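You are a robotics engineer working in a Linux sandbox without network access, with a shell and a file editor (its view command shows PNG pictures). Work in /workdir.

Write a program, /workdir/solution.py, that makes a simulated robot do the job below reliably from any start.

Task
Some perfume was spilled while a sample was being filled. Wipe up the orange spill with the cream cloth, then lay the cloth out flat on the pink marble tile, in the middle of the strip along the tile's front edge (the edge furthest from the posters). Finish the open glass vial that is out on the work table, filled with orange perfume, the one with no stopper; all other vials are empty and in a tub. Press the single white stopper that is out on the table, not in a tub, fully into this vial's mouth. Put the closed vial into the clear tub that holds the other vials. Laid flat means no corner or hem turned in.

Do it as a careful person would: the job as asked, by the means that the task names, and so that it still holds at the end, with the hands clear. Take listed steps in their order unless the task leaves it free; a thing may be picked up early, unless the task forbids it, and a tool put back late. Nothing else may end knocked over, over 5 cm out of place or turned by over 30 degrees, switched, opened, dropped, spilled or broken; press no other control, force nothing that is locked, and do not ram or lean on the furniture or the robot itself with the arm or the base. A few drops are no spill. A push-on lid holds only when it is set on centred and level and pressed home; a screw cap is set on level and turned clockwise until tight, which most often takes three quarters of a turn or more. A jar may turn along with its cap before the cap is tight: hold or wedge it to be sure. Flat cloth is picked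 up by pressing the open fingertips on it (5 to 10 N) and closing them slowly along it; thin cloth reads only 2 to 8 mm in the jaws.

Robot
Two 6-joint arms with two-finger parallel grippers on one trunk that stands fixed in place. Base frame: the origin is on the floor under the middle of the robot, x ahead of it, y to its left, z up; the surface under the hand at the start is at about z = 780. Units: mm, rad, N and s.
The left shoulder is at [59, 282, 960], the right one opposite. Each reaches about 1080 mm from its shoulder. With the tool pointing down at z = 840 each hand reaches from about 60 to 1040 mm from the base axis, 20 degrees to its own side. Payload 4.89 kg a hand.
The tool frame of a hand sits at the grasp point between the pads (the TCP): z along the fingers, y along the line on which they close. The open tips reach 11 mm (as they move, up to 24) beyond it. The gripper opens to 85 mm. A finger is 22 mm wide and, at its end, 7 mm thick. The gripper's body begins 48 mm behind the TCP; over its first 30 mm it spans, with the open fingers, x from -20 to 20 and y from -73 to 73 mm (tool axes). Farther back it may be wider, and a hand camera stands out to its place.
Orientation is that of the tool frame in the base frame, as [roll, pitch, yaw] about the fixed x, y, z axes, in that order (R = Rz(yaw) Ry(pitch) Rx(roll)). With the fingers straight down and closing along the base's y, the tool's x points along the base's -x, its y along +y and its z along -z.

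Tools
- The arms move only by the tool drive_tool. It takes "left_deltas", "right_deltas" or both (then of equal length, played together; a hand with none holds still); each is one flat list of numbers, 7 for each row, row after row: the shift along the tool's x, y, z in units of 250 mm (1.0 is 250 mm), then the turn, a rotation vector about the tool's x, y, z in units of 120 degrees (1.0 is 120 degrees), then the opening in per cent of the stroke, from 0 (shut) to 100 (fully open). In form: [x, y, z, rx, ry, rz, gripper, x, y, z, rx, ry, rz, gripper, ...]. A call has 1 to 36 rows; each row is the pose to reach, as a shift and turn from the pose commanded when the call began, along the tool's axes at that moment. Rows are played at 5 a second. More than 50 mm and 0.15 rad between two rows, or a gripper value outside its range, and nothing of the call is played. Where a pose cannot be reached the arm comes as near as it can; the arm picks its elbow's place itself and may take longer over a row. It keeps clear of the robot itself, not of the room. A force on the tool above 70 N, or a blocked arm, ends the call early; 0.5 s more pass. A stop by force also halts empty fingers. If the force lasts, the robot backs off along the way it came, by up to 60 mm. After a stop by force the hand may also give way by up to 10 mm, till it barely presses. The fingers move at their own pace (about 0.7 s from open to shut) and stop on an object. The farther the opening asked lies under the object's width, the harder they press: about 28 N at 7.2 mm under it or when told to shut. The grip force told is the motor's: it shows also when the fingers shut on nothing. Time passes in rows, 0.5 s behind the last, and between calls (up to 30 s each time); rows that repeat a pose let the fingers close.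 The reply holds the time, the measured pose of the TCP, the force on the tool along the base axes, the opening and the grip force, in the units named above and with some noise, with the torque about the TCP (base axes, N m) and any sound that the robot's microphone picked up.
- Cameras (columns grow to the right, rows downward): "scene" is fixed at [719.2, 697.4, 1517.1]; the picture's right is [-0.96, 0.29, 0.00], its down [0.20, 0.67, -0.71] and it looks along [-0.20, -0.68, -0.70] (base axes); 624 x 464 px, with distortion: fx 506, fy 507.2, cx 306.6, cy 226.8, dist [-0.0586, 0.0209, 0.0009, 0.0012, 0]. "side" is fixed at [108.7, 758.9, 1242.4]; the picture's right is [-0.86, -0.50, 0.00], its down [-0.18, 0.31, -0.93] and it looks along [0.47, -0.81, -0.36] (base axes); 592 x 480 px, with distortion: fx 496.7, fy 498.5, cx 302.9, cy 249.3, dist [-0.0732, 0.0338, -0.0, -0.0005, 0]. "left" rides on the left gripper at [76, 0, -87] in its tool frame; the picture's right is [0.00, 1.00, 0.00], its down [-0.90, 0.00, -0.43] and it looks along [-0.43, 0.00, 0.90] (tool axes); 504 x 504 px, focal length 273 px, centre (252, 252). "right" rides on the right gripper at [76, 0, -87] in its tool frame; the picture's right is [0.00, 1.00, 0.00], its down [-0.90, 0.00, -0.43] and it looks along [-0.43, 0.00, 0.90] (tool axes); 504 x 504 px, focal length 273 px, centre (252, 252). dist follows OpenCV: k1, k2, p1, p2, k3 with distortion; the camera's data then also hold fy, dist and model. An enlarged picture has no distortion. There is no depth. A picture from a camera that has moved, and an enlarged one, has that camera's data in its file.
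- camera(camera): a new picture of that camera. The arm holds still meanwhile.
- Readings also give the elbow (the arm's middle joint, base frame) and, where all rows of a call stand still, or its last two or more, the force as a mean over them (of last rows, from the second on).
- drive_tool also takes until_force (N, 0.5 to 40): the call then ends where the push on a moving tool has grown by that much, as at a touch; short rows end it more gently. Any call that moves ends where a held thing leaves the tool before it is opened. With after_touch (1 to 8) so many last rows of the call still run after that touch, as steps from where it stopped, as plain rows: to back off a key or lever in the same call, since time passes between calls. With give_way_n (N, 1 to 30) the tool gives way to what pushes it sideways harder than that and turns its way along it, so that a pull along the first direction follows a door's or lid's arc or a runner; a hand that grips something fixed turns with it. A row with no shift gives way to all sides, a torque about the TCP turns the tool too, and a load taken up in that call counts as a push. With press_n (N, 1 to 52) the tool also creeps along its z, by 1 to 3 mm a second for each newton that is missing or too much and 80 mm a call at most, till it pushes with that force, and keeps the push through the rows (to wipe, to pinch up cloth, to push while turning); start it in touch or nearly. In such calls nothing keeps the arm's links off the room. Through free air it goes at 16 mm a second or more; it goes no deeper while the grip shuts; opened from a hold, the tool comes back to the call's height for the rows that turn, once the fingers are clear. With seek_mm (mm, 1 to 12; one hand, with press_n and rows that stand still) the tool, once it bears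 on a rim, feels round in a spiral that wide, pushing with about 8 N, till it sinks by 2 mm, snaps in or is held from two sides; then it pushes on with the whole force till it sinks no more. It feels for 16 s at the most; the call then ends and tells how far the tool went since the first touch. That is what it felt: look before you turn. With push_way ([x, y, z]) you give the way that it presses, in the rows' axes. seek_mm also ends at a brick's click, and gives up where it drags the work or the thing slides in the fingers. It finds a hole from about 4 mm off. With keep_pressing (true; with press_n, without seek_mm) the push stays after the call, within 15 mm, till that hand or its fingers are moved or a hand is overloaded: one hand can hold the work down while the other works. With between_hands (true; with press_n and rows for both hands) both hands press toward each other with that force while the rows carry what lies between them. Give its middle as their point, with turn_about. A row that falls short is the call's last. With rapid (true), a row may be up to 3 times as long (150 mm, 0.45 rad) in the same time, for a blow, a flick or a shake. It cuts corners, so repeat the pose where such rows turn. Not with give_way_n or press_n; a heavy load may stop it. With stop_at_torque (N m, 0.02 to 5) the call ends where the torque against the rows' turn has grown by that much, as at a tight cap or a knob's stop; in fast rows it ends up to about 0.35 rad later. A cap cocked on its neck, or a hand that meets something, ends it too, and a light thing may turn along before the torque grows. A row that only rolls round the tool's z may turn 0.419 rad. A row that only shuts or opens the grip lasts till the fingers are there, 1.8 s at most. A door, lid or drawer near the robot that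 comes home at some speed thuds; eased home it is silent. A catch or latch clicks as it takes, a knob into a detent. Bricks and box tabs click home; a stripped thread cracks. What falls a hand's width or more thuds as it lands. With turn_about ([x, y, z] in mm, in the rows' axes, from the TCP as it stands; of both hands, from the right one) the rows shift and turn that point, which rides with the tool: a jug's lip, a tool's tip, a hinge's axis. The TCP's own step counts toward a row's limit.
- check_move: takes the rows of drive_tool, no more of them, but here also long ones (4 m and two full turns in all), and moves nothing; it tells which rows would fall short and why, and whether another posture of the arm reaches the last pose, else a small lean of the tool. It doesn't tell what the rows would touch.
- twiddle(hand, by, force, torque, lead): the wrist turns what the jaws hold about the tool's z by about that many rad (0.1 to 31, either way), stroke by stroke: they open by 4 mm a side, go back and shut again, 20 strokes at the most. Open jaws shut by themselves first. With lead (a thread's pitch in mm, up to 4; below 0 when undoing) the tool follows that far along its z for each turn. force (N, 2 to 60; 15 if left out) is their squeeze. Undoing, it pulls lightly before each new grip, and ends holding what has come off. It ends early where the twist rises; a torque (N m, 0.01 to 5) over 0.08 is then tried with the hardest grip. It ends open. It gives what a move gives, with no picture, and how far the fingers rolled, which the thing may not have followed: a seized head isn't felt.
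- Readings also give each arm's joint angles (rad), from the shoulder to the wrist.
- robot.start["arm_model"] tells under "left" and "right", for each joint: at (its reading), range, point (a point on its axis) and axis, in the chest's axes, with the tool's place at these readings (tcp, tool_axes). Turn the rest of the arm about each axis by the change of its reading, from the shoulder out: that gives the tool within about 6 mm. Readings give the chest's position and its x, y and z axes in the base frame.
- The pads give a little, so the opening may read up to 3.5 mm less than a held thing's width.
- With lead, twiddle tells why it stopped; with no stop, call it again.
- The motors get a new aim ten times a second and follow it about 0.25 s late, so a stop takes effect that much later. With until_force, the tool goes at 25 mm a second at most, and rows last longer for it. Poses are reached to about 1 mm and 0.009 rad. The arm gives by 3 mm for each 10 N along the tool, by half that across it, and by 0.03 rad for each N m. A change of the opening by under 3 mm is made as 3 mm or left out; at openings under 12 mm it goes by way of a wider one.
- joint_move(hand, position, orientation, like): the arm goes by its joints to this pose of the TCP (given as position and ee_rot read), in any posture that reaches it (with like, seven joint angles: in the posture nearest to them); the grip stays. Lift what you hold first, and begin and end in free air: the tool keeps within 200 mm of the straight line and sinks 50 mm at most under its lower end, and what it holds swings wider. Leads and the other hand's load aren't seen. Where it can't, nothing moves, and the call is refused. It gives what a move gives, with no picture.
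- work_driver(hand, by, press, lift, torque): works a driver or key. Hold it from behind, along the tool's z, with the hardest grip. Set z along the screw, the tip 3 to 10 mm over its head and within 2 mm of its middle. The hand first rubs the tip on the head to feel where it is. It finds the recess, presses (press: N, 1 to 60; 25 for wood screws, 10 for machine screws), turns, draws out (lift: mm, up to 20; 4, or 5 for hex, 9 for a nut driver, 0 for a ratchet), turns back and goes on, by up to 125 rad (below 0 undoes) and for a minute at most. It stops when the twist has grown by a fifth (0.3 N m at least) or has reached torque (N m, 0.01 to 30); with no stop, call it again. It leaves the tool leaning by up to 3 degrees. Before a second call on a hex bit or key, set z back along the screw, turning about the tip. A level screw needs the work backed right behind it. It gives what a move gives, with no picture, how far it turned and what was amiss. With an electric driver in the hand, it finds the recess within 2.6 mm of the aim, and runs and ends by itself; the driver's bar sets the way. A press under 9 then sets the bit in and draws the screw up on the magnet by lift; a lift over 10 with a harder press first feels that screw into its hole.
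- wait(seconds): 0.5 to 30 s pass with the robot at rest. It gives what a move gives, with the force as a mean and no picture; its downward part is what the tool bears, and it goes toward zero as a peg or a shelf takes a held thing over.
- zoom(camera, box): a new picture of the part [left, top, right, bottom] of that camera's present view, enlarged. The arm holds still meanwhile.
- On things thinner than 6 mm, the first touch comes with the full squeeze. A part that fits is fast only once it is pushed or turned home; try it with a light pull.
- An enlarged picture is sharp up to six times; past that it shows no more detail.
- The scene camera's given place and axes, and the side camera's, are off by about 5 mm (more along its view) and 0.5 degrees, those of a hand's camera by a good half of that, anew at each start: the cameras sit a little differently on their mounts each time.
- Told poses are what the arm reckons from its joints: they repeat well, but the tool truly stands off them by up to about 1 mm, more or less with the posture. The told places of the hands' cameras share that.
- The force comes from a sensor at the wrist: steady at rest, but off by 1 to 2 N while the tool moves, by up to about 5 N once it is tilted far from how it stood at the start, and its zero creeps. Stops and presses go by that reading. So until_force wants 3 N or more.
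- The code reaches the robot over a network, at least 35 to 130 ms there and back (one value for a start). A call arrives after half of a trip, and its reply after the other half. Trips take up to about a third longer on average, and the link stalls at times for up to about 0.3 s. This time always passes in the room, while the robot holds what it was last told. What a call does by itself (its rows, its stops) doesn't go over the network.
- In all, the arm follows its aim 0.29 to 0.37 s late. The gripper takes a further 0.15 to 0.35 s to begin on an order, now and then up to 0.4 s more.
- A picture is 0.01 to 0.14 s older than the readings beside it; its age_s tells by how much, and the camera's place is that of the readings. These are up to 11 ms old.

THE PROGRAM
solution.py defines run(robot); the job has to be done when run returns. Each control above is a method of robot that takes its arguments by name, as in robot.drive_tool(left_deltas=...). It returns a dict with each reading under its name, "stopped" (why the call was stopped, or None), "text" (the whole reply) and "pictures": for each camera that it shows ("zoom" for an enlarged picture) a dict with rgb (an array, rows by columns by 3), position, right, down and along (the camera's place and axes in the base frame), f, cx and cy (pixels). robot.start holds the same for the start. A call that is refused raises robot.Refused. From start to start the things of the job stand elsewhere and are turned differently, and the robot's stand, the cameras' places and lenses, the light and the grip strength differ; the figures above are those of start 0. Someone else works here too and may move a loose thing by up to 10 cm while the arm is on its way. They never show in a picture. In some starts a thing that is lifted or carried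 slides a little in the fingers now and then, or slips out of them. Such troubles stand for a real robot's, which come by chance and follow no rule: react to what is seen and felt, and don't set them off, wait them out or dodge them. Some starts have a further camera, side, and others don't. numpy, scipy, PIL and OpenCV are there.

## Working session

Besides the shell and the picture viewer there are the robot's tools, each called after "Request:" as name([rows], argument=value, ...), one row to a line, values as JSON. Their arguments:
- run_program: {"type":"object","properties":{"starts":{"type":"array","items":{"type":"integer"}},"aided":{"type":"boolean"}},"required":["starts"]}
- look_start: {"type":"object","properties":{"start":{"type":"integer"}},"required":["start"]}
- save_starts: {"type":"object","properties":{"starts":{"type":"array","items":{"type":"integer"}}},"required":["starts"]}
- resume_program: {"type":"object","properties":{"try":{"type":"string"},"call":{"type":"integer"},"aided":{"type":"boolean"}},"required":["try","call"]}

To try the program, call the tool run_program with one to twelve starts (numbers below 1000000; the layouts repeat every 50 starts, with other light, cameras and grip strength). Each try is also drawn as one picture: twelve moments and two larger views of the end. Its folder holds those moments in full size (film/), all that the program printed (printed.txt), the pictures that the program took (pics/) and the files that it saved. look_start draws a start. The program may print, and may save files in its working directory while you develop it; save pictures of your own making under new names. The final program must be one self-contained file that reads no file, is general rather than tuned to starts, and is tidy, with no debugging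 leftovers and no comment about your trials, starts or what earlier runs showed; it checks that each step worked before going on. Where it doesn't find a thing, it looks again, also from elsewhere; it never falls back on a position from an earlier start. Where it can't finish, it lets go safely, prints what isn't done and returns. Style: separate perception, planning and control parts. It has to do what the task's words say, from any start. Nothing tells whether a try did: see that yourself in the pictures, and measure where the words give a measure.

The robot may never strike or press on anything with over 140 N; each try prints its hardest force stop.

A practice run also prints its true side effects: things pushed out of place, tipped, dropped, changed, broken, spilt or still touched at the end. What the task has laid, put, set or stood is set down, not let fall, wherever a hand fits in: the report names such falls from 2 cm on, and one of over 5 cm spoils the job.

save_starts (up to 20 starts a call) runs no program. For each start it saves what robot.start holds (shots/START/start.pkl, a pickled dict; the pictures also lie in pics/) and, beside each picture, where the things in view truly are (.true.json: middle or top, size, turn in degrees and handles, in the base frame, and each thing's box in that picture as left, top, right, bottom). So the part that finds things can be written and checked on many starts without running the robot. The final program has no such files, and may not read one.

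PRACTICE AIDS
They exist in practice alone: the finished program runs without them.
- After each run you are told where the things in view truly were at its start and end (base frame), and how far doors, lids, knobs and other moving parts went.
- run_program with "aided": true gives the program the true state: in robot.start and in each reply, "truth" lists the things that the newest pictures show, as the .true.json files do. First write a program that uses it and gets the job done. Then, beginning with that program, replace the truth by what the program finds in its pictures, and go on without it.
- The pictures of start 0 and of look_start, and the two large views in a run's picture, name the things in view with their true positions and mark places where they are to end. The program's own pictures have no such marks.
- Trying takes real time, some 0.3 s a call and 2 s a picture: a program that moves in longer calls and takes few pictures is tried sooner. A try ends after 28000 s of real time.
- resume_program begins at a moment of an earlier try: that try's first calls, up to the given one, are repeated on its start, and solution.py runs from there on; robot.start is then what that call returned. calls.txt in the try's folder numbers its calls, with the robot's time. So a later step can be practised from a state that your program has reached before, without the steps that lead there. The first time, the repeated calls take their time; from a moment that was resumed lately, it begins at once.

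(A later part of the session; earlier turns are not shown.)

```bash
cd /workdir && ls src dev runs | head -100 && cat src/a_geometry.py src/b1_view.py
```

```text
dev:
build.sh
dbg.py
e1.py
e2.py
e3.py
e4.py
e5.py
e6.py
e7.py
e8.py
lib0.py
mont.py
off.py
padfit.py
pk.py
pm.py
summ.py
t_cal.py
t_v.py
truth.py

runs:
003_start7
004_start0
005_start0
006_start0
007_start0
008_start0
009_start0
010_start0
011_start1
011_start11
011_start14
011_start2
011_start21
011_start25
011_start3
011_start32
011_start37
011_start5
011_start8
011_start9

src:
a_geometry.py
b1_view.py
b2_fit.py
b3_plan.py
b4_held.py
d_control.py
"""Wipe up the spill, lay the cloth flat, stopper the open vial and stand it in the tub.

The file has five parts: geometry, perception, planning, control and the job itself.
Lengths are in mm and angles in degrees; places are in the robot's base frame.
"""
from dataclasses import dataclass

import cv2
import numpy as np
from scipy import ndimage
from scipy.optimize import least_squares, minimize
from scipy.spatial import cKDTree
from scipy.spatial.transform import Rotation

# ======================================================================================
# Geometry
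# ======================================================================================

UP = np.array([0.0, 0.0, 1.0])
TABLE_Z = 780.0

STROKE = 85.2
PAD_HALF_WIDTH = 11.0
PAD_CORNER_RADIUS = 5.0
PAD_THICKNESS = 7.5

PICTURE_SIZE = 504
FOCAL_LENGTH = 272.8
CAMERA_PLACE = np.array([76.5, 0.0, -86.0])
CAMERA_AXES = np.array([[0.0, -0.9029, -0.4298], [1.0, 0.0, 0.0], [0.0, -0.4298, 0.9029]])

VIAL_RADIUS = 6.0
VIAL_HEIGHT = 36.0
CLOSED_HEIGHT = 40.2
RIM_RADII = (4.3, 5.9)
PERFUME_RADIUS = 4.9
PERFUME_LEVELS = (1.5, 18.0)

HEAD_RADIUS = 5.85
HEAD_LENGTH = 4.6
PLUG_END = 10.5
STOPPER_LENGTH = 35.9
WAND_RADIUS = 1.0
PLUG_RADII = (4.15, 3.8)
# The stopper's outline: (start, end, radius at start, radius at end), from the top of its head.
STOPPER_PARTS = ((0.0, HEAD_LENGTH, HEAD_RADIUS, HEAD_RADIUS),
                 (HEAD_LENGTH, PLUG_END, 4.25, 3.7),
                 (PLUG_END, STOPPER_LENGTH, WAND_RADIUS, WAND_RADIUS))
LYING_SLOPE = 8.8


def unit(vector):
    vector = np.asarray(vector, float)
    return vector / np.linalg.norm(vector)


def distance(a, b):
    """Distance between two places, seen from above."""
    return float(np.hypot(a[0] - b[0], a[1] - b[1]))


def at_height(place, height):
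    """The point that lies `height` above the table at `place`."""
    return np.array([place[0], place[1], TABLE_Z + height])


def heading(angle):
    return np.array([np.cos(np.radians(angle)), np.sin(np.radians(angle)), 0.0])


def bearing(vector):
    return float(np.degrees(np.arctan2(vector[1], vector[0])))


def wrap(angle, period=360.0):
    return (angle + period / 2) % period - period / 2


def angle_between(a, b):
    return float(np.degrees(np.arccos(np.clip(unit(a) @ unit(b), -1.0, 1.0))))


def turn_onto(a, b):
    """The smallest rotation that takes direction a to direction b."""
    return Rotation.align_vectors([unit(b)], [unit(a)])[0].as_matrix()


def attitude(yaw=0.0, tilt=0.0):
    """Tool axes with the hand's camera facing along `yaw` and the fingers raised that way by `tilt`."""
    return Rotation.from_euler("ZY", [yaw, -tilt], degrees=True).as_matrix() @ np.diag([-1.0, 1.0, -1.0])


def tip_reach(opening):
    """How far the fingertips stand beyond the TCP at this opening."""
    return float(np.sqrt(57.15 ** 2 - (opening / 2 - 4.9) ** 2) - 32.4)


@dataclass
class Pose:
    """A frame: its origin and its axes (as columns)."""
    origin: np.ndarray
    axes: np.ndarray

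    @staticmethod
    def placing(local, place, axes):
        """The frame with these axes whose point `local` lies at `place`."""
        return Pose(np.asarray(place, float) - axes @ np.asarray(local, float), axes)

    def to_world(self, local):
        return np.asarray(local, float) @ self.axes.T + self.origin

    def to_local(self, points):
        return (np.asarray(points, float) - self.origin) @ self.axes

    def carrying(self, frame):
        return Pose(self.to_world(frame.origin), self.axes @ frame.axes)

    def shifted(self, shift):
        return Pose(self.origin + shift, self.axes)

    def raised(self, height):
        return self.shifted(height * UP)


@dataclass
class Stopper:
    """The top of the stopper's head and the direction in which its wand points."""
    top: np.ndarray
    axis: np.ndarray

    @staticmethod
    def lying(place, yaw):
        slope = np.radians(LYING_SLOPE)
        height = HEAD_RADIUS * np.cos(slope) + HEAD_LENGTH * np.sin(slope)
        return Stopper(at_height(place, height), heading(yaw) * np.cos(slope) - UP * np.sin(slope))

    def point(self, along):
        return self.top + along * self.axis

    def to_world(self, pose):
        return Stopper(pose.to_world(self.top), pose.axes @ self.axis)

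    def to_local(self, pose):
        return Stopper(pose.to_local(self.top), self.axis @ pose.axes)


# ======================================================================================
# Perception
# ======================================================================================

class View:
    """A picture from a hand's camera, with the frame of the camera that took it."""

    def __init__(self, picture, camera, balance=(1.0, 1.0, 1.0)):
        self.rgb = picture["rgb"].astype(np.float32) * np.float32(balance)
        self.focal = picture["f"]
        self.centre = np.array([picture["cx"], picture["cy"]]) - 0.5
        self.camera = camera

    def project(self, points):
        local = self.camera.to_local(points)
        return local[..., :2] / np.maximum(local[..., 2:], 1.0) * self.focal + self.centre

    def on_plane(self, pixels, height=0.0):
        """Where the rays through these pixels meet the level `height` above the table."""
        flat = (np.asarray(pixels, float) - self.centre) / self.focal
        rays = np.concatenate([flat, np.ones_like(flat[..., :1])], axis=-1) @ self.camera.axes.T
        return self.camera.origin + rays * (TABLE_Z + height - self.camera.origin[2]) / rays[..., 2:]

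    def scale_at(self, point):
        """Pixels per mm at this point."""
        return self.focal / self.camera.to_local(point)[2]

    def shows(self, points, margin=2):
        pixels = self.project(points)
        return np.all((pixels >= margin) & (pixels < np.array(self.rgb.shape[1::-1]) - margin), axis=-1)


def sample(image, pixels):
    """The image's values, interpolated at an array of (column, row) pairs."""
    spots = np.clip(pixels, 0, np.array(image.shape[1::-1]) - 1.001)
    column, row = spots[..., 0].astype(int), spots[..., 1].astype(int)
    right, down = (np.reshape(spots[..., k] % 1, column.shape + (1,) * (image.ndim - 2)) for k in (0, 1))
    return ((image[row, column] * (1 - right) + image[row, column + 1] * right) * (1 - down)
            + (image[row + 1, column] * (1 - right) + image[row + 1, column + 1] * right) * down)


def whiteness(rgb):
    return rgb.min(axis=-1)


def pad_outline(side):
    """The edge of an open pad's inner face near its tip, in the tool frame."""
    radius, tip = PAD_CORNER_RADIUS, tip_reach(STROKE)
    inset = PAD_HALF_WIDTH - radius
    arc = np.linspace(0, np.pi / 2, 60)
    near = np.c_[inset + radius * np.cos(arc), tip - radius + radius * np.sin(arc)]
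    end = np.c_[np.linspace(inset, -inset, 100), np.full(100, tip)][1:-1]
    far = near[::-1] * [-1, 1]
    back = np.c_[np.full(120, -PAD_HALF_WIDTH), np.linspace(tip - radius, tip - 20, 120)][1:]
    flat = np.vstack([near, end, far, back])
    return np.c_[flat[:, 0], np.full(len(flat), side * STROKE / 2), flat[:, 1]]


def pad_edge(view, side):
    """Pixels on the inner edge of the dark pad that reaches into an enlarged picture."""
    grey = cv2.GaussianBlur(view.rgb.max(axis=2), (0, 0), 1.0)
    grey = grey if side < 0 else grey[:, ::-1]
    level = (np.percentile(grey, 8) + np.median(grey[:, -100:])) / 2
    labels, count = ndimage.label(grey < level)
    if not count:
        return np.zeros((0, 2))
    pad = labels == 1 + np.argmax(np.bincount(labels.ravel())[1:])
    top = np.flatnonzero(pad.any(axis=1))[0]
    rows = np.arange(top + 3, min(top + 330, len(pad)), 3)
    columns = np.array([np.flatnonzero(pad[row]).max(initial=0) + 0.5 for row in rows])
    return np.c_[columns if side < 0 else pad.shape[1] - 1 - columns, rows]


def fit_camera_mount(views):
    """The camera's frame on the tool, from enlarged pictures of both open pads; None if they don't fit."""
    edges = {side: pad_edge(view, side) for side, view in views.items()}
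    if min(len(edge) for edge in edges.values()) < 60:
        return None

    def mount(change):
        return Pose(CAMERA_PLACE + change[:3], CAMERA_AXES @ Rotation.from_rotvec(change[3:] / 1000).as_matrix())

    def misfit(change):
        gaps = []
        for side, view in views.items():
            view.camera = mount(change)
            outline = view.project(pad_outline(side))
            nearest = cKDTree(outline).query(edges[side])[1]
            along = np.gradient(outline, axis=0)[nearest]
            offset = edges[side] - outline[nearest]
            gaps.append((offset[:, 0] * along[:, 1] - offset[:, 1] * along[:, 0]) / np.hypot(*along.T))
        return np.concatenate(gaps + [change[:3] / 3, change[3:] / 2])

    fit = least_squares(misfit, np.zeros(6), loss="soft_l1")
    return mount(fit.x) if np.percentile(np.abs(fit.fun), 80) < 1.5 else None
```

```bash
cd /workdir && cat src/b2_fit.py src/b3_plan.py src/b4_held.py
```

```text
STROKE_POINTS = 8


def side_strokes(view, top, axis, span, radii, pieces):
    """Both silhouette lines of a round part, cut into strokes: (points, outward directions)."""
    across = unit(np.cross(axis, top + span[0] * axis - view.camera.origin))
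    share = np.linspace(0, 1, pieces * STROKE_POINTS)[:, None]
    middle = top + (span[0] + share * (span[1] - span[0])) * axis
    radius = radii[0] + share * (radii[1] - radii[0])
    return (np.vstack([middle + radius * across, middle - radius * across]),
            np.repeat([across, -across], len(share), axis=0))


def end_strokes(view, centre, outward, radius, pieces, spread=0.9):
    """The arc that a round end shows as its silhouette, cut into strokes."""
    toward = view.camera.origin - centre
    across = unit(np.cross(outward, toward))
    depth = unit(np.cross(across, outward))
    depth *= -np.sign(depth @ toward) * np.sign(outward @ toward)
    arc = np.linspace(-spread, spread, pieces * STROKE_POINTS)[:, None]
    radial = np.sin(arc) * across + np.cos(arc) * depth
    return centre + radius * radial, radial + 0.3 * outward


def ring_strokes(centre, radius, pieces):
    """A level circle, cut into strokes."""
    arc = np.linspace(0, 2 * np.pi, pieces * STROKE_POINTS, endpoint=False)
    radial = np.c_[np.cos(arc), np.sin(arc), 0 * arc]
    return centre + radius * radial, radial


class Edges:
    """Tells how well strokes lie on the edges of a picture; `blur` is in mm at the point `near`."""

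    def __init__(self, view, near, blur, channels=None, scale=25.0):
        self.view, self.scale = view, scale
        sigma = max(blur * view.scale_at(near), 0.6)
        smooth = np.atleast_3d(cv2.GaussianBlur(view.rgb if channels is None else channels, (0, 0), sigma))
        self.slopes = np.dstack(np.gradient(smooth, axis=(1, 0))) * np.float32(2.5 * sigma)

    def steps(self, *strokes):
        """For each stroke and channel, by how much the inside exceeds the outside."""
        points, outward = (np.vstack(part) for part in zip(*strokes))
        pixels = self.view.project(points)
        normals = self.view.project(points + 0.1 * outward) - pixels
        normals /= np.linalg.norm(normals, axis=1, keepdims=True) + 1e-9
        slopes = sample(self.slopes, pixels).reshape(len(pixels), 2, -1)
        across = -np.einsum("nkc,nk->nc", slopes, normals)
        return across.reshape(-1, STROKE_POINTS, across.shape[1]).mean(axis=1)

    def support(self, *strokes):
        """From 0 (no edge under the strokes) to 1 (a strong one under all of them)."""
        step = np.linalg.norm(self.steps(*strokes), axis=1)
        return float(np.mean(step / (step + self.scale)))

    def signed_support(self, *strokes):
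        """Like support, but only an inside that exceeds the outside counts."""
        step = self.steps(*strokes).mean(axis=1)
        return float(np.mean(step / (np.abs(step) + self.scale)))


def climb(score, start, steps):
    """The parameters near `start` at which the score is highest."""
    simplex = np.vstack([start, start + np.diag(steps)])
    options = {"initial_simplex": simplex, "xatol": 0.01, "fatol": 1e-4, "maxfev": 120 * len(start)}
    return minimize(lambda values: -score(values), start, method="Nelder-Mead", options=options).x


def wand_strokes(view, stopper, start=PLUG_END + 0.5):
    return [side_strokes(view, stopper.top, stopper.axis, (start, STOPPER_LENGTH - 0.5), (WAND_RADIUS,) * 2, 4),
            end_strokes(view, stopper.point(STOPPER_LENGTH), stopper.axis, WAND_RADIUS, 1)]


def plug_strokes(view, stopper):
    return [side_strokes(view, stopper.top, stopper.axis, (HEAD_LENGTH + 1, PLUG_END - 1), PLUG_RADII, 2)]


def head_strokes(view, stopper):
    return [side_strokes(view, stopper.top, stopper.axis, (0.4, HEAD_LENGTH - 0.4), (HEAD_RADIUS,) * 2, 1),
            end_strokes(view, stopper.top, -stopper.axis, HEAD_RADIUS, 3)]


def refine_lying_stopper(view, guess):
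    """The lying stopper fitted to a close picture, and the support that the picture gives it."""
    values = np.array([*guess.top[:2], bearing(guess.axis)])
    for blur in (0.45, 0.18):
        edges = Edges(view, guess.top, blur)

        def score(trial):
            stopper = Stopper.lying(trial[:2], trial[2])
            return edges.support(*head_strokes(view, stopper), *plug_strokes(view, stopper),
                                 *wand_strokes(view, stopper))

        values = climb(score, values, np.array([1.0, 1.0, 3.0]) * blur)
    return Stopper.lying(values[:2], values[2]), score(values)


def orangeness(rgb):
    """High for the perfume, about zero for grey, white and pink."""
    red, green, blue = np.moveaxis(rgb, -1, 0)
    return 255 * np.minimum(green - blue, 1.5 * (red - green)) / (red + 30)


def perfume_strokes(view, place):
    foot = at_height(place, 0.0)
    low, high = PERFUME_LEVELS
    return [side_strokes(view, foot, UP, (low + 1, high - 3), (PERFUME_RADIUS,) * 2, 3),
            end_strokes(view, foot + low * UP, -UP, PERFUME_RADIUS, 3)]


def refine_vial(view, guess, closed=False):
    """The place of the standing vial fitted to a close picture, and the support that the picture gives it."""
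    place = np.array(guess[:2], float)
    orange = orangeness(view.rgb)
    for blur in (1.6, 0.6, 0.2):
        perfume = Edges(view, at_height(place, 10), blur, orange)
        glass = Edges(view, at_height(place, VIAL_HEIGHT), blur)

        def score(trial):
            if closed:
                top = [ring_strokes(at_height(trial, CLOSED_HEIGHT), HEAD_RADIUS, 10)]
            else:
                top = [ring_strokes(at_height(trial, VIAL_HEIGHT), radius, 8) for radius in RIM_RADII]
            return 0.75 * perfume.signed_support(*perfume_strokes(view, trial)) + 0.25 * glass.support(*top)

        place = climb(score, place, [1.5 * blur] * 2)
    return place, score(place)


class Plan:
    """A view redrawn as a map of the level `height` above the table; x runs down the rows, y along them."""

    def __init__(self, view, low, high, step, height=0.0):
        self.low, self.step, self.height = np.array(low[:2], float), step, height
        shape = np.ceil((np.array(high[:2]) - self.low) / step).astype(int)
        points = self.to_world(np.moveaxis(np.indices(shape)[::-1], 0, -1))
        source = view.rgb
        shrink = view.scale_at(points[shape[0] // 2, shape[1] // 2]) * step
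        if shrink > 1.5:
            source = cv2.GaussianBlur(source, (0, 0), 0.35 * shrink)
        self.rgb = cv2.remap(source, view.project(points).astype(np.float32), None, cv2.INTER_LINEAR,
                             borderMode=cv2.BORDER_REPLICATE)
        self.seen = view.shows(points)

    @staticmethod
    def around(view, place, reach, step, height=0.0):
        return Plan(view, np.array(place[:2]) - reach, np.array(place[:2]) + reach, step, height)

    def to_world(self, pixels):
        flat = np.asarray(pixels, float)[..., ::-1] * self.step + self.low
        return np.concatenate([flat, np.full_like(flat[..., :1], TABLE_Z + self.height)], axis=-1)

    def to_pixels(self, points):
        return ((np.asarray(points, float)[..., :2] - self.low) / self.step)[..., ::-1]


def stopper_stencil(yaw, step):
    """A lying stopper from above, centred on its middle, as weights: positive on it, negative round it."""
    span = np.arange(-int(23 / step), int(23 / step) + 1) * step
    x, y = np.meshgrid(span, span, indexing="ij")
    way = heading(yaw)
    along, across = x * way[0] + y * way[1] + STOPPER_LENGTH / 2, np.abs(y * way[0] - x * way[1])
    stencils = []
    for parts in (STOPPER_PARTS[:2], STOPPER_PARTS[2:]):
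        outside = np.full(x.shape, np.inf)
        for first, last, first_radius, last_radius in parts:
            radius = np.interp(along, [first, last], [first_radius, last_radius])
            outside = np.minimum(outside, np.max([across - radius, first - along, along - last], axis=0))
        inner = np.clip(0.5 - outside / step, 0, 1)
        outer = (outside > 0.8) & (outside < 3.5) & ((along > PLUG_END + 1) | (parts[0][0] == 0))
        stencils.append(np.float32(inner / inner.sum() - outer / outer.sum()))
    return stencils


def spot_lying_stoppers(view, place, reach, count=4):
    """Likely lying stoppers within `reach` of `place`, the likeliest first, each with its contrast."""
    plan = Plan.around(view, place, reach, 0.6, height=3.5)
    white = whiteness(plan.rgb)
    best, yaws = np.zeros(white.shape, np.float32), np.zeros(white.shape)
    for yaw in range(0, 360, 6):
        head, wand = (np.maximum(cv2.filter2D(white, -1, part), 0) for part in stopper_stencil(yaw, plan.step))
        contrast = np.sqrt(head * wand)
        yaws[contrast > best] = yaw
        best = np.maximum(best, contrast)
    best[~plan.seen] = 0
    found = []
    for _ in range(count):
        row, column = np.unravel_index(np.argmax(best), best.shape)
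        yaw = yaws[row, column]
        top = plan.to_world([column, row]) - heading(yaw) * STOPPER_LENGTH / 2
        found.append((Stopper.lying(top, yaw), float(best[row, column])))
        cv2.circle(best, (int(column), int(row)), int(20 / plan.step), 0, -1)
    return found


def trace_wand(view, guess, swing=30.0, slide=5.0):
    """The held stopper as this view alone shows it, level with the guess in depth, and its support."""
    step = 0.125
    across = unit(np.cross(guess.axis, guess.top - view.camera.origin))
    along, aside = np.arange(0, 48, step), np.arange(-slide - 4, slide + 4, step)
    smooth = cv2.GaussianBlur(view.rgb, (0, 0), max(0.6, step * view.scale_at(guess.top)))
    edge = int(WAND_RADIUS / step)

    def strip(angle, lengths):
        axis = guess.axis * np.cos(np.radians(angle)) + across * np.sin(np.radians(angle))
        points = guess.top + lengths[:, None, None] * axis + aside[:, None] * across
        return axis, sample(smooth, view.project(points))

    def best_line(angle):
        profiles = strip(angle, np.linspace(15, 31, 32))[1].reshape(4, 8, len(aside), 3).mean(axis=1)
        steps = np.linalg.norm(profiles[:, 4:] - profiles[:, :-4], axis=2)
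        strength = np.pad(steps / (steps + 15.0), ((0, 0), (2, 2)))
        both = np.sqrt(np.roll(strength, edge, axis=1) * np.roll(strength, -edge, axis=1)).mean(axis=0)
        both[np.abs(aside) > slide] = 0
        return both.max(), angle, int(np.argmax(both))

    angle = max(best_line(angle) for angle in np.arange(-swing, swing + 1, 1.0))[1]
    _, angle, column = max(best_line(angle + change) for change in np.arange(-0.8, 0.9, 0.2))
    axis, band = strip(angle, along)
    core = band[:, column - edge:column + edge + 1]
    flanks = (band[:, column - edge - 5] + band[:, column + edge + 5])[:, None] / 2
    relief = (core - flanks).reshape(len(along), -1)
    drop = np.linalg.norm(ndimage.gaussian_filter1d(core.reshape(len(along), -1), 2, axis=0, order=1), axis=1)
    presence = np.linalg.norm(ndimage.gaussian_filter1d(relief, 3, axis=0), axis=1)
    ending = drop * np.clip(1 - np.roll(presence, -10) / (np.roll(presence, 10) + 1), 0, 1)
    ending[np.abs(along - STOPPER_LENGTH) > 7] = 0
    tip = guess.top + along[np.argmax(ending)] * axis + aside[column] * across
    edges = Edges(view, tip, 0.15, scale=15.0)

    def placed(values):
        turned = unit(axis + values[0] / 20 * across)
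        return Stopper(tip + values[1] * across + (values[2] - STOPPER_LENGTH) * turned, turned)

    def score(values):
        return edges.support(*wand_strokes(view, placed(values), start=14.0))

    values = climb(score, np.zeros(3), [0.15, 0.15, 0.15])
    return placed(values), score(values)


def merge_stoppers(views, traces):
    """The stopper in space, from what two views from different sides show of it."""
    planes = [unit(np.cross(trace.axis, trace.top - view.camera.origin)) for view, trace in zip(views, traces)]
    axis = unit(np.cross(*planes))
    axis *= np.sign(axis @ traces[0].axis)
    rows, sides = [], []
    for view, trace, plane, weight in zip(views, traces, planes, (0.02, 0.01)):
        tip = trace.point(STOPPER_LENGTH)
        lengthwise = unit(np.cross(plane, tip - view.camera.origin)) * weight
        rows += [plane, lengthwise]
        sides += [plane @ tip, lengthwise @ tip]
    tip = np.linalg.lstsq(np.array(rows), np.array(sides), rcond=None)[0]
    return Stopper(tip - STOPPER_LENGTH * axis, axis)


def cross_bearings(views, places):
    """The place on the table where the views' lines of sight to their own estimates cross."""
    normals = [np.cross(unit(np.r_[place - view.camera.origin[:2], 0]), UP)[:2] for view, place in zip(views, places)]
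    return np.linalg.solve(normals, [normal @ place for normal, place in zip(normals, places)])
```

```bash
cd /workdir && cat src/d_control.py dev/dbg.py dev/off.py dev/build.sh dev/pk.py dev/truth.py dev/e7.py dev/e8.py
```

```text
# ======================================================================================
# Control
# ======================================================================================

class JobError(Exception):
    """A step cannot be finished."""


class Readings:
    """The newest readings of the robot, kept up to date by every call made through it."""

    def __init__(self, robot):
        self.robot = robot
        self.latest = dict(robot.start)

    def call(self, control, **arguments):
        reply = getattr(self.robot, control)(**arguments)
        self.latest.update(reply)
        return reply


class Hand:
    """One arm with its gripper and camera."""

    ROWS_PER_CALL = 36
    ROW_TIME = 0.2
    ROW_TURN = 0.13

    def __init__(self, readings, name):
        self.readings, self.name = readings, name
        self.opening = min(self.width, STROKE)
        self.mount = Pose(CAMERA_PLACE, CAMERA_AXES)
        self.balance = np.ones(3)

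    def reading(self, what):
        return np.array(self.readings.latest[f"{self.name}_{what}"], float)

    @property
    def pose(self):
        return Pose(self.reading("position"), Rotation.from_euler("xyz", self.reading("ee_rot")).as_matrix())

    @property
    def width(self):
        return float(self.reading("grip_width"))

    def deltas(self, rows):
        start, flat = self.pose, []
        for pose, opening in rows:
            turn = Rotation.from_matrix(start.axes.T @ pose.axes).as_rotvec(degrees=True)
            flat += [*start.to_local(pose.origin) / 250, *turn / 120, min(100.0, 100 * opening / STROKE)]
        return {f"{self.name}_deltas": [float(value) for value in flat]}

    def play(self, rows, **options):
        """Drives through (pose, opening) rows; returns why the drive stopped early, or None."""
        for first in range(0, len(rows), self.ROWS_PER_CALL):
            part = rows[first:first + self.ROWS_PER_CALL]
            reply = self.readings.call("drive_tool", **self.deltas(part), **options)
            self.opening = part[-1][1]
            if reply["stopped"]:
                return reply["stopped"]
        return None

    def steps_through(self, poses, speed):
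        """Poses, one for each row, along straight lines through the given ones."""
        steps, start = [], self.pose
        for goal in poses:
            shift = goal.origin - start.origin
            turn = Rotation.from_matrix(start.axes.T @ goal.axes).as_rotvec()
            count = int(np.ceil(max(np.linalg.norm(shift) / (speed * self.ROW_TIME),
                                    np.linalg.norm(turn) / self.ROW_TURN, 1)))
            for share in np.arange(1, count + 1) / count:
                steps.append(Pose(start.origin + share * shift,
                                  start.axes @ Rotation.from_rotvec(share * turn).as_matrix()))
            start = goal
        return steps

    def move(self, *poses, speed=200.0, opening=None, rest=0, **options):
        opening = self.opening if opening is None else opening
        steps = self.steps_through(poses, speed)
        return self.play([(step, opening) for step in steps + steps[-1:] * rest], **options)

    def set_opening(self, opening, pace=STROKE):
        """Moves the fingers, by about `pace` mm in each row."""
        count = max(1, int(abs(opening - self.opening) / pace))
        openings = list(np.linspace(self.opening, opening, count + 1)[1:]) + [opening] * 3
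        return self.play([(self.pose, value) for value in openings])

    def touch(self, depth, force=3.5, speed=8.0):
        """Goes straight down by up to `depth`; tells whether the tool met something."""
        return self.move(self.pose.raised(-depth), speed=speed, until_force=force) is not None

    def settle(self, pose, point, tolerance=0.35, tries=6):
        """Nudges the tool until its `point` is where `pose` has it; returns the remaining error."""
        for attempt in range(tries + 1):
            error = pose.to_world(point) - self.pose.to_world(point)
            if np.linalg.norm(error * [1, 1, 0.5]) <= tolerance or attempt == tries:
                return float(np.linalg.norm(error[:2]))
            self.move(self.pose.shifted(error * (1.0 if np.linalg.norm(error) > 1.2 else 0.7)), rest=1)

    def picture(self):
        reply = self.readings.call("camera", camera=self.name)
        return View(reply["pictures"][self.name], self.pose.carrying(self.mount), self.balance)

    def enlargement(self, centre, half):
        half = int(np.clip(half, PICTURE_SIZE / 12, PICTURE_SIZE / 2))
        column, row = (int(np.clip(value, half, PICTURE_SIZE - half)) for value in centre)
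        box = [column - half, row - half, column + half, row + half]
        reply = self.readings.call("zoom", camera=self.name, box=box)
        return View(reply["pictures"]["zoom"], self.pose.carrying(self.mount), self.balance)

    def close_up(self, point, reach):
        """An enlarged picture of what lies within `reach` of a point."""
        local = self.pose.carrying(self.mount).to_local(point)
        return self.enlargement(local[:2] / local[2] * FOCAL_LENGTH + PICTURE_SIZE / 2,
                                reach / local[2] * FOCAL_LENGTH)

    def calibrate(self):
        """Finds the camera's mount and colour cast; the open hand must face the bare grey table."""
        views = {side: self.enlargement((PICTURE_SIZE / 2 + side * 100, 320), 48) for side in (-1, 1)}
        mount = fit_camera_mount(views)
        if mount is not None:
            self.mount = mount
        return mount is not None


import pickle
np.set_printoptions(precision=2,suppress=True)
_n=[0]
def keep(view,name):
    _n[0]+=1
    d=dict(view.__dict__); d['rgb']=np.clip(view.rgb,0,255).astype(np.uint8); d['camera']=(view.camera.origin,view.camera.axes)
    pickle.dump(d,open(f'{_n[0]:03d}_{name}.pkl','wb')); return view
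def show(h,tag=''):
    L=h.readings.latest; n=h.name
    print(tag,'t',L['time'],n,L[n+'_position'],L[n+'_ee_rot'],'F',L[n+'_force'],'w',L[n+'_grip_width'],L[n+'_grip_force'])
def near(h,name,p,r=60):
    for t in h.readings.latest.get('truth',[]):
        c=t.get('centre',t.get('top'))
        if t['name']==name and distance(c,p)<r: print('   truth',name,c,t.get('tilt'),t.get('foot_top_z'))
def viewing(target,dist,axes):
    return Pose.placing(CAMERA_PLACE+dist*CAMERA_AXES[:,2],target,axes)
import glob,pickle,sys,time
sys.path.insert(0,'/workdir/dev')
for _f in sorted(glob.glob('/workdir/src/[a-d]*.py')): exec(compile(open(_f).read() if _f.endswith('geometry.py') else open(_f).read(),_f,'exec'))
from mont import mont
np.set_printoptions(precision=2,suppress=True)
def load(f):
    d=pickle.load(open(f,'rb')); v=View.__new__(View); v.__dict__.update(d); v.rgb=v.rgb.astype(np.float32); v.camera=Pose(*d['camera']); return v
def bgr(a,k=1):
    a=np.clip(a,0,255).astype(np.uint8)
    a=cv2.cvtColor(a,cv2.COLOR_RGB2BGR if a.ndim==3 else cv2.COLOR_GRAY2BGR)
    return cv2.resize(a,None,fx=k,fy=k,interpolation=cv2.INTER_CUBIC) if k!=1 else a
def dots(im,px,col=(0,0,255),k=1,r=0):
    for u,v in np.reshape(px,(-1,2)): cv2.circle(im,(int(round((u+.5)*k-.5)),int(round((v+.5)*k-.5))),r,col,-1)
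def draw(im,view,strokes,col=(0,0,255),k=1):
    for p,_ in strokes: dots(im,view.project(p),col,k)
def out(ims,cols,name='m'): cv2.imwrite(f'/workdir/view/{name}.jpg',mont(ims,cols),[1,93])
cd /workdir; cat src/[a-d]*.py dev/dbg.py "$@" > solution.py; python3 -m py_compile solution.py; date
exec(open('/workdir/dev/off.py').read())
import os
cols,size=int(sys.argv[1]),int(sys.argv[2]); ims=[]
for f in sys.argv[3:]:
    im=cv2.resize(bgr(load(f).rgb),(size,size),interpolation=cv2.INTER_AREA); cv2.putText(im,os.path.basename(f)[:-4],(5,16),0,0.5,(0,0,255),1); ims.append(im)
out(ims,cols)
import json,pickle,glob
import numpy as np
def things(s):
    out=[]
    for f in sorted(glob.glob(f'/workdir/shots/{s}/pics/*.true.json')):
        for t in json.load(open(f))['things']:
            key=(t['name'],str(t.get('centre',t.get('top'))))
            if key not in [k for k,_ in out]: out.append((key,t))
    return [t for _,t in out]
def measure(R,L,held,V,tag):
    g=held.to_world(R.pose)
    vs=[keep(h.close_up(at_height(V,40),46),tag+h.name[0]) for h in (R,L)]
    pl=[refine_vial(v,V) for v in vs]
    V=cross_bearings(vs,[p[0] for p in pl])
    for v,p in zip(vs,pl): v.camera=v.camera.shifted(np.r_[V-p[0],0])
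    tr=[trace_wand(v,g) for v in vs]
    st=merge_stoppers(vs,[t[0] for t in tr])
    print(tag,'vial',V,pl,'\n  st',st,'tips',[t[0].point(36) for t in tr],[round(t[1],2) for t in tr],'held',st.to_local(R.pose))
    return st.to_local(R.pose),V
def upright(held,axes,V,along,height):
    axes=turn_onto(axes@held.axis,-UP)@axes
    return Pose.placing(held.point(along),at_height(V,height),axes)
def run(robot):
    rd=Readings(robot); L,R=Hand(rd,'left'),Hand(rd,'right')
    for h,y in((R,-170),(L,200)):
        h.move(Pose(np.array([400,y,950.]),attitude(0,-10)),rest=1)
        print(h.calibrate(),h.mount.origin-CAMERA_PLACE,Rotation.from_matrix(CAMERA_AXES.T@h.mount.axes).as_rotvec()*1000)
    S=np.array([510,-49,783.]); V=np.array([573,324.])
    R.move(viewing(S,200,attitude(-17,-30)),rest=1)
    v=keep(R.close_up(S,30),'st')
    g,c=spot_lying_stoppers(v,S,30,1)[0]; st,sup=refine_lying_stopper(v,g)
    R.set_opening(26)
    axes=attitude(bearing(st.axis)+180,-41)
    corner=np.array([-11,0,tip_reach(12)])
    goal=Pose.placing(corner,at_height(st.point(0.7),0),axes)
    R.move(goal.raised(15)); R.move(goal.raised(4),speed=40); print(R.settle(goal.raised(4),corner))
    print(R.touch(7)); show(R,'touch')
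    R.set_opening(7,pace=4); show(R,'closed')
    held=st.to_local(R.pose); print(held)
    R.move(R.pose.raised(60),speed=60); show(R,'up')
    L.move(Pose(np.array([420,520,1000.]),attitude(-60,0)))
    axes=attitude(40,40)
    R.move(Pose(np.array([520,150,900.]),axes),upright(held,axes,V,36,48),rest=1); show(R,'above')
    L.move(viewing(at_height(V,40),280,attitude(-50,35)),rest=1); show(L)
    held,V=measure(R,L,held,V,'m1')
    R.move(upright(held,axes,V,36,44),rest=1)
    held,V=measure(R,L,held,V,'m2')
    def snap(tag):
        keep(R.close_up(at_height(V,30),32),tag+'r'); keep(L.close_up(at_height(V,30),32),tag+'l'); show(R,tag); near(R,'vial stopper',V); near(R,'glass vial',V)
    goal=upright(held,axes,V,PLUG_END,37.5); pt=held.point(PLUG_END)
    R.move(goal,speed=25,rest=1); print('settle',R.settle(goal,pt,0.25),R.pose.to_world(pt)-at_height(V,36)); snap('pre')
    print(R.move(goal.raised(-5),speed=5,until_force=3,rest=1),R.pose.to_world(pt)-at_height(V,36)); snap('in')
    R.set_opening(24,pace=4); snap('open')
    R.move(R.pose.shifted(-40*R.pose.axes[:,2]+20*UP),speed=50); snap('back')
    R.set_opening(0)
    tipc=np.array([0,0,tip_reach(0)])
    goal=Pose.placing(tipc,at_height(V,50),attitude(40,0))
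    R.move(goal.raised(25),goal,speed=80,rest=1); R.settle(goal,tipc); snap('over')
    print(R.touch(14,speed=5),R.pose.to_world(tipc)-at_height(V,0)); snap('touch')
    for f in (8,16,25,35):
        r=rd.call('drive_tool',**R.deltas([(R.pose,0)]*10),press_n=f); print(f,r['stopped'],[l for l in r['text'].split('\n') if not l.startswith(('left_','right_','chest'))],R.pose.to_world(tipc)-at_height(V,0)); show(R)
        keep(L.close_up(at_height(V,30),32),f'p{f}')
    R.move(R.pose.raised(30),speed=30); snap('end')
import json
def run(robot):
    rd=Readings(robot); L,R=Hand(rd,'left'),Hand(rd,'right')
    T=list(robot.start['truth'])
    for h,y in((R,-170),(L,150)):
        h.move(Pose(np.array([430,y,1080.]),attitude(0,-10)),rest=1)
    for h in (R,L):
        ok=h.calibrate()
        print(ok,h.mount.origin-CAMERA_PLACE,Rotation.from_matrix(CAMERA_AXES.T@h.mount.axes).as_rotvec()*1000)
        keep(h.picture(),'near'+h.name[0]); T+=rd.latest['truth']
    for h,y in((R,-170),(L,150)):
        h.move(Pose(np.array([680,y,1060.]),attitude(0,0)),rest=1)
    for h in (R,L):
        keep(h.picture(),'far'+h.name[0]); T+=rd.latest['truth']
    json.dump(T,open('truth.json','w'))
    R.move(Pose(np.array([450,-400,1060.]),attitude(0,0)))
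    tub=[t for t in T if t['name']=='vial tub'][0]['top']
    for k,(yaw,tilt) in enumerate(((0,0),(-50,5),(30,5))):
        tl=tilt+max(0,(tub[0]-880)/6)
        L.move(viewing(at_height(tub,42),250,attitude(yaw,tl)),rest=1); show(L)
        keep(L.close_up(at_height(tub,42),115),f'tub{k}')
    c=[t for t in T if t['name']=='cleaning cloth'][0]['centre']
    L.move(viewing(at_height(c,3),280,attitude(0,-5)),rest=1); keep(L.close_up(at_height(c,3),125),'cloth')
    v=[t['centre'] for t in T if t['name']=='glass vial' and t['foot_top_z'][0]<781][0]
    L.move(viewing(at_height(v,18),220,attitude(0,0)),rest=1); keep(L.close_up(at_height(v,18),40),'vial')
    e=[t for t in T if t['name'].startswith('pink')][0]['top']; s=np.array(e)+[-120,-99,3]
    L.move(Pose(np.array([450,350,1060.]),attitude(0,0)))
    R.move(viewing(s,210,attitude(-17,-27)),rest=1); keep(R.close_up(s,36),'stop')
```

```bash
cd /workdir && ls runs/011_start1 runs/011_start1/pics | head -60; cat runs/011_start1/printed.txt; python3 dev/pk.py 4 400 runs/011_start1/*near*.pkl runs/011_start1/*far*.pkl runs/011_start2/*near*.pkl runs/011_start2/*far*.pkl runs/011_start3/*near*.pkl runs/011_start3/*far*.pkl
```

```text
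runs/011_start1:
001_nearr.pkl
002_nearl.pkl
003_farr.pkl
004_farl.pkl
005_tub0.pkl
006_tub1.pkl
007_tub2.pkl
008_cloth.pkl
009_vial.pkl
010_stop.pkl
calls.txt
film
film.png
pics
printed.txt
solution.py
truth.json

runs/011_start1/pics:
000_left.json
000_left.png
000_right.json
000_right.png
000_scene.json
000_scene.png
000_side.json
000_side.png
003_zoom.json
003_zoom.png
004_zoom.json
004_zoom.png
005_right.json
005_right.png
006_zoom.json
006_zoom.png
007_zoom.json
007_zoom.png
008_left.json
008_left.png
012_right.json
012_right.png
013_left.json
013_left.png
017_zoom.json
017_zoom.png
019_zoom.json
019_zoom.png
022_zoom.json
022_zoom.png
024_zoom.json
024_zoom.png
026_zoom.json
026_zoom.png
030_zoom.json
030_zoom.png
True [ 0.68 -2.33 -2.89] [ 0.3  -1.23  3.38]
True [ 1.4   1.45 -0.27] [-0.55 -1.27  5.13]
 t 14.9 left [821.0, 267.2, 961.9] [3.14, 0.002, 3.14] F [-0.1, -0.7, 0.2] w 85.1 0.1
 t 17.4 left [824.0, 298.8, 958.5] [3.14, 0.084, 2.269] F [0.5, -0.7, 0.2] w 85.1 0.0
 t 20.7 left [814.5, 244.2, 958.4] [-3.14, 0.084, -2.615] F [0.1, -0.3, 0.8] w 85.1 0.1
```

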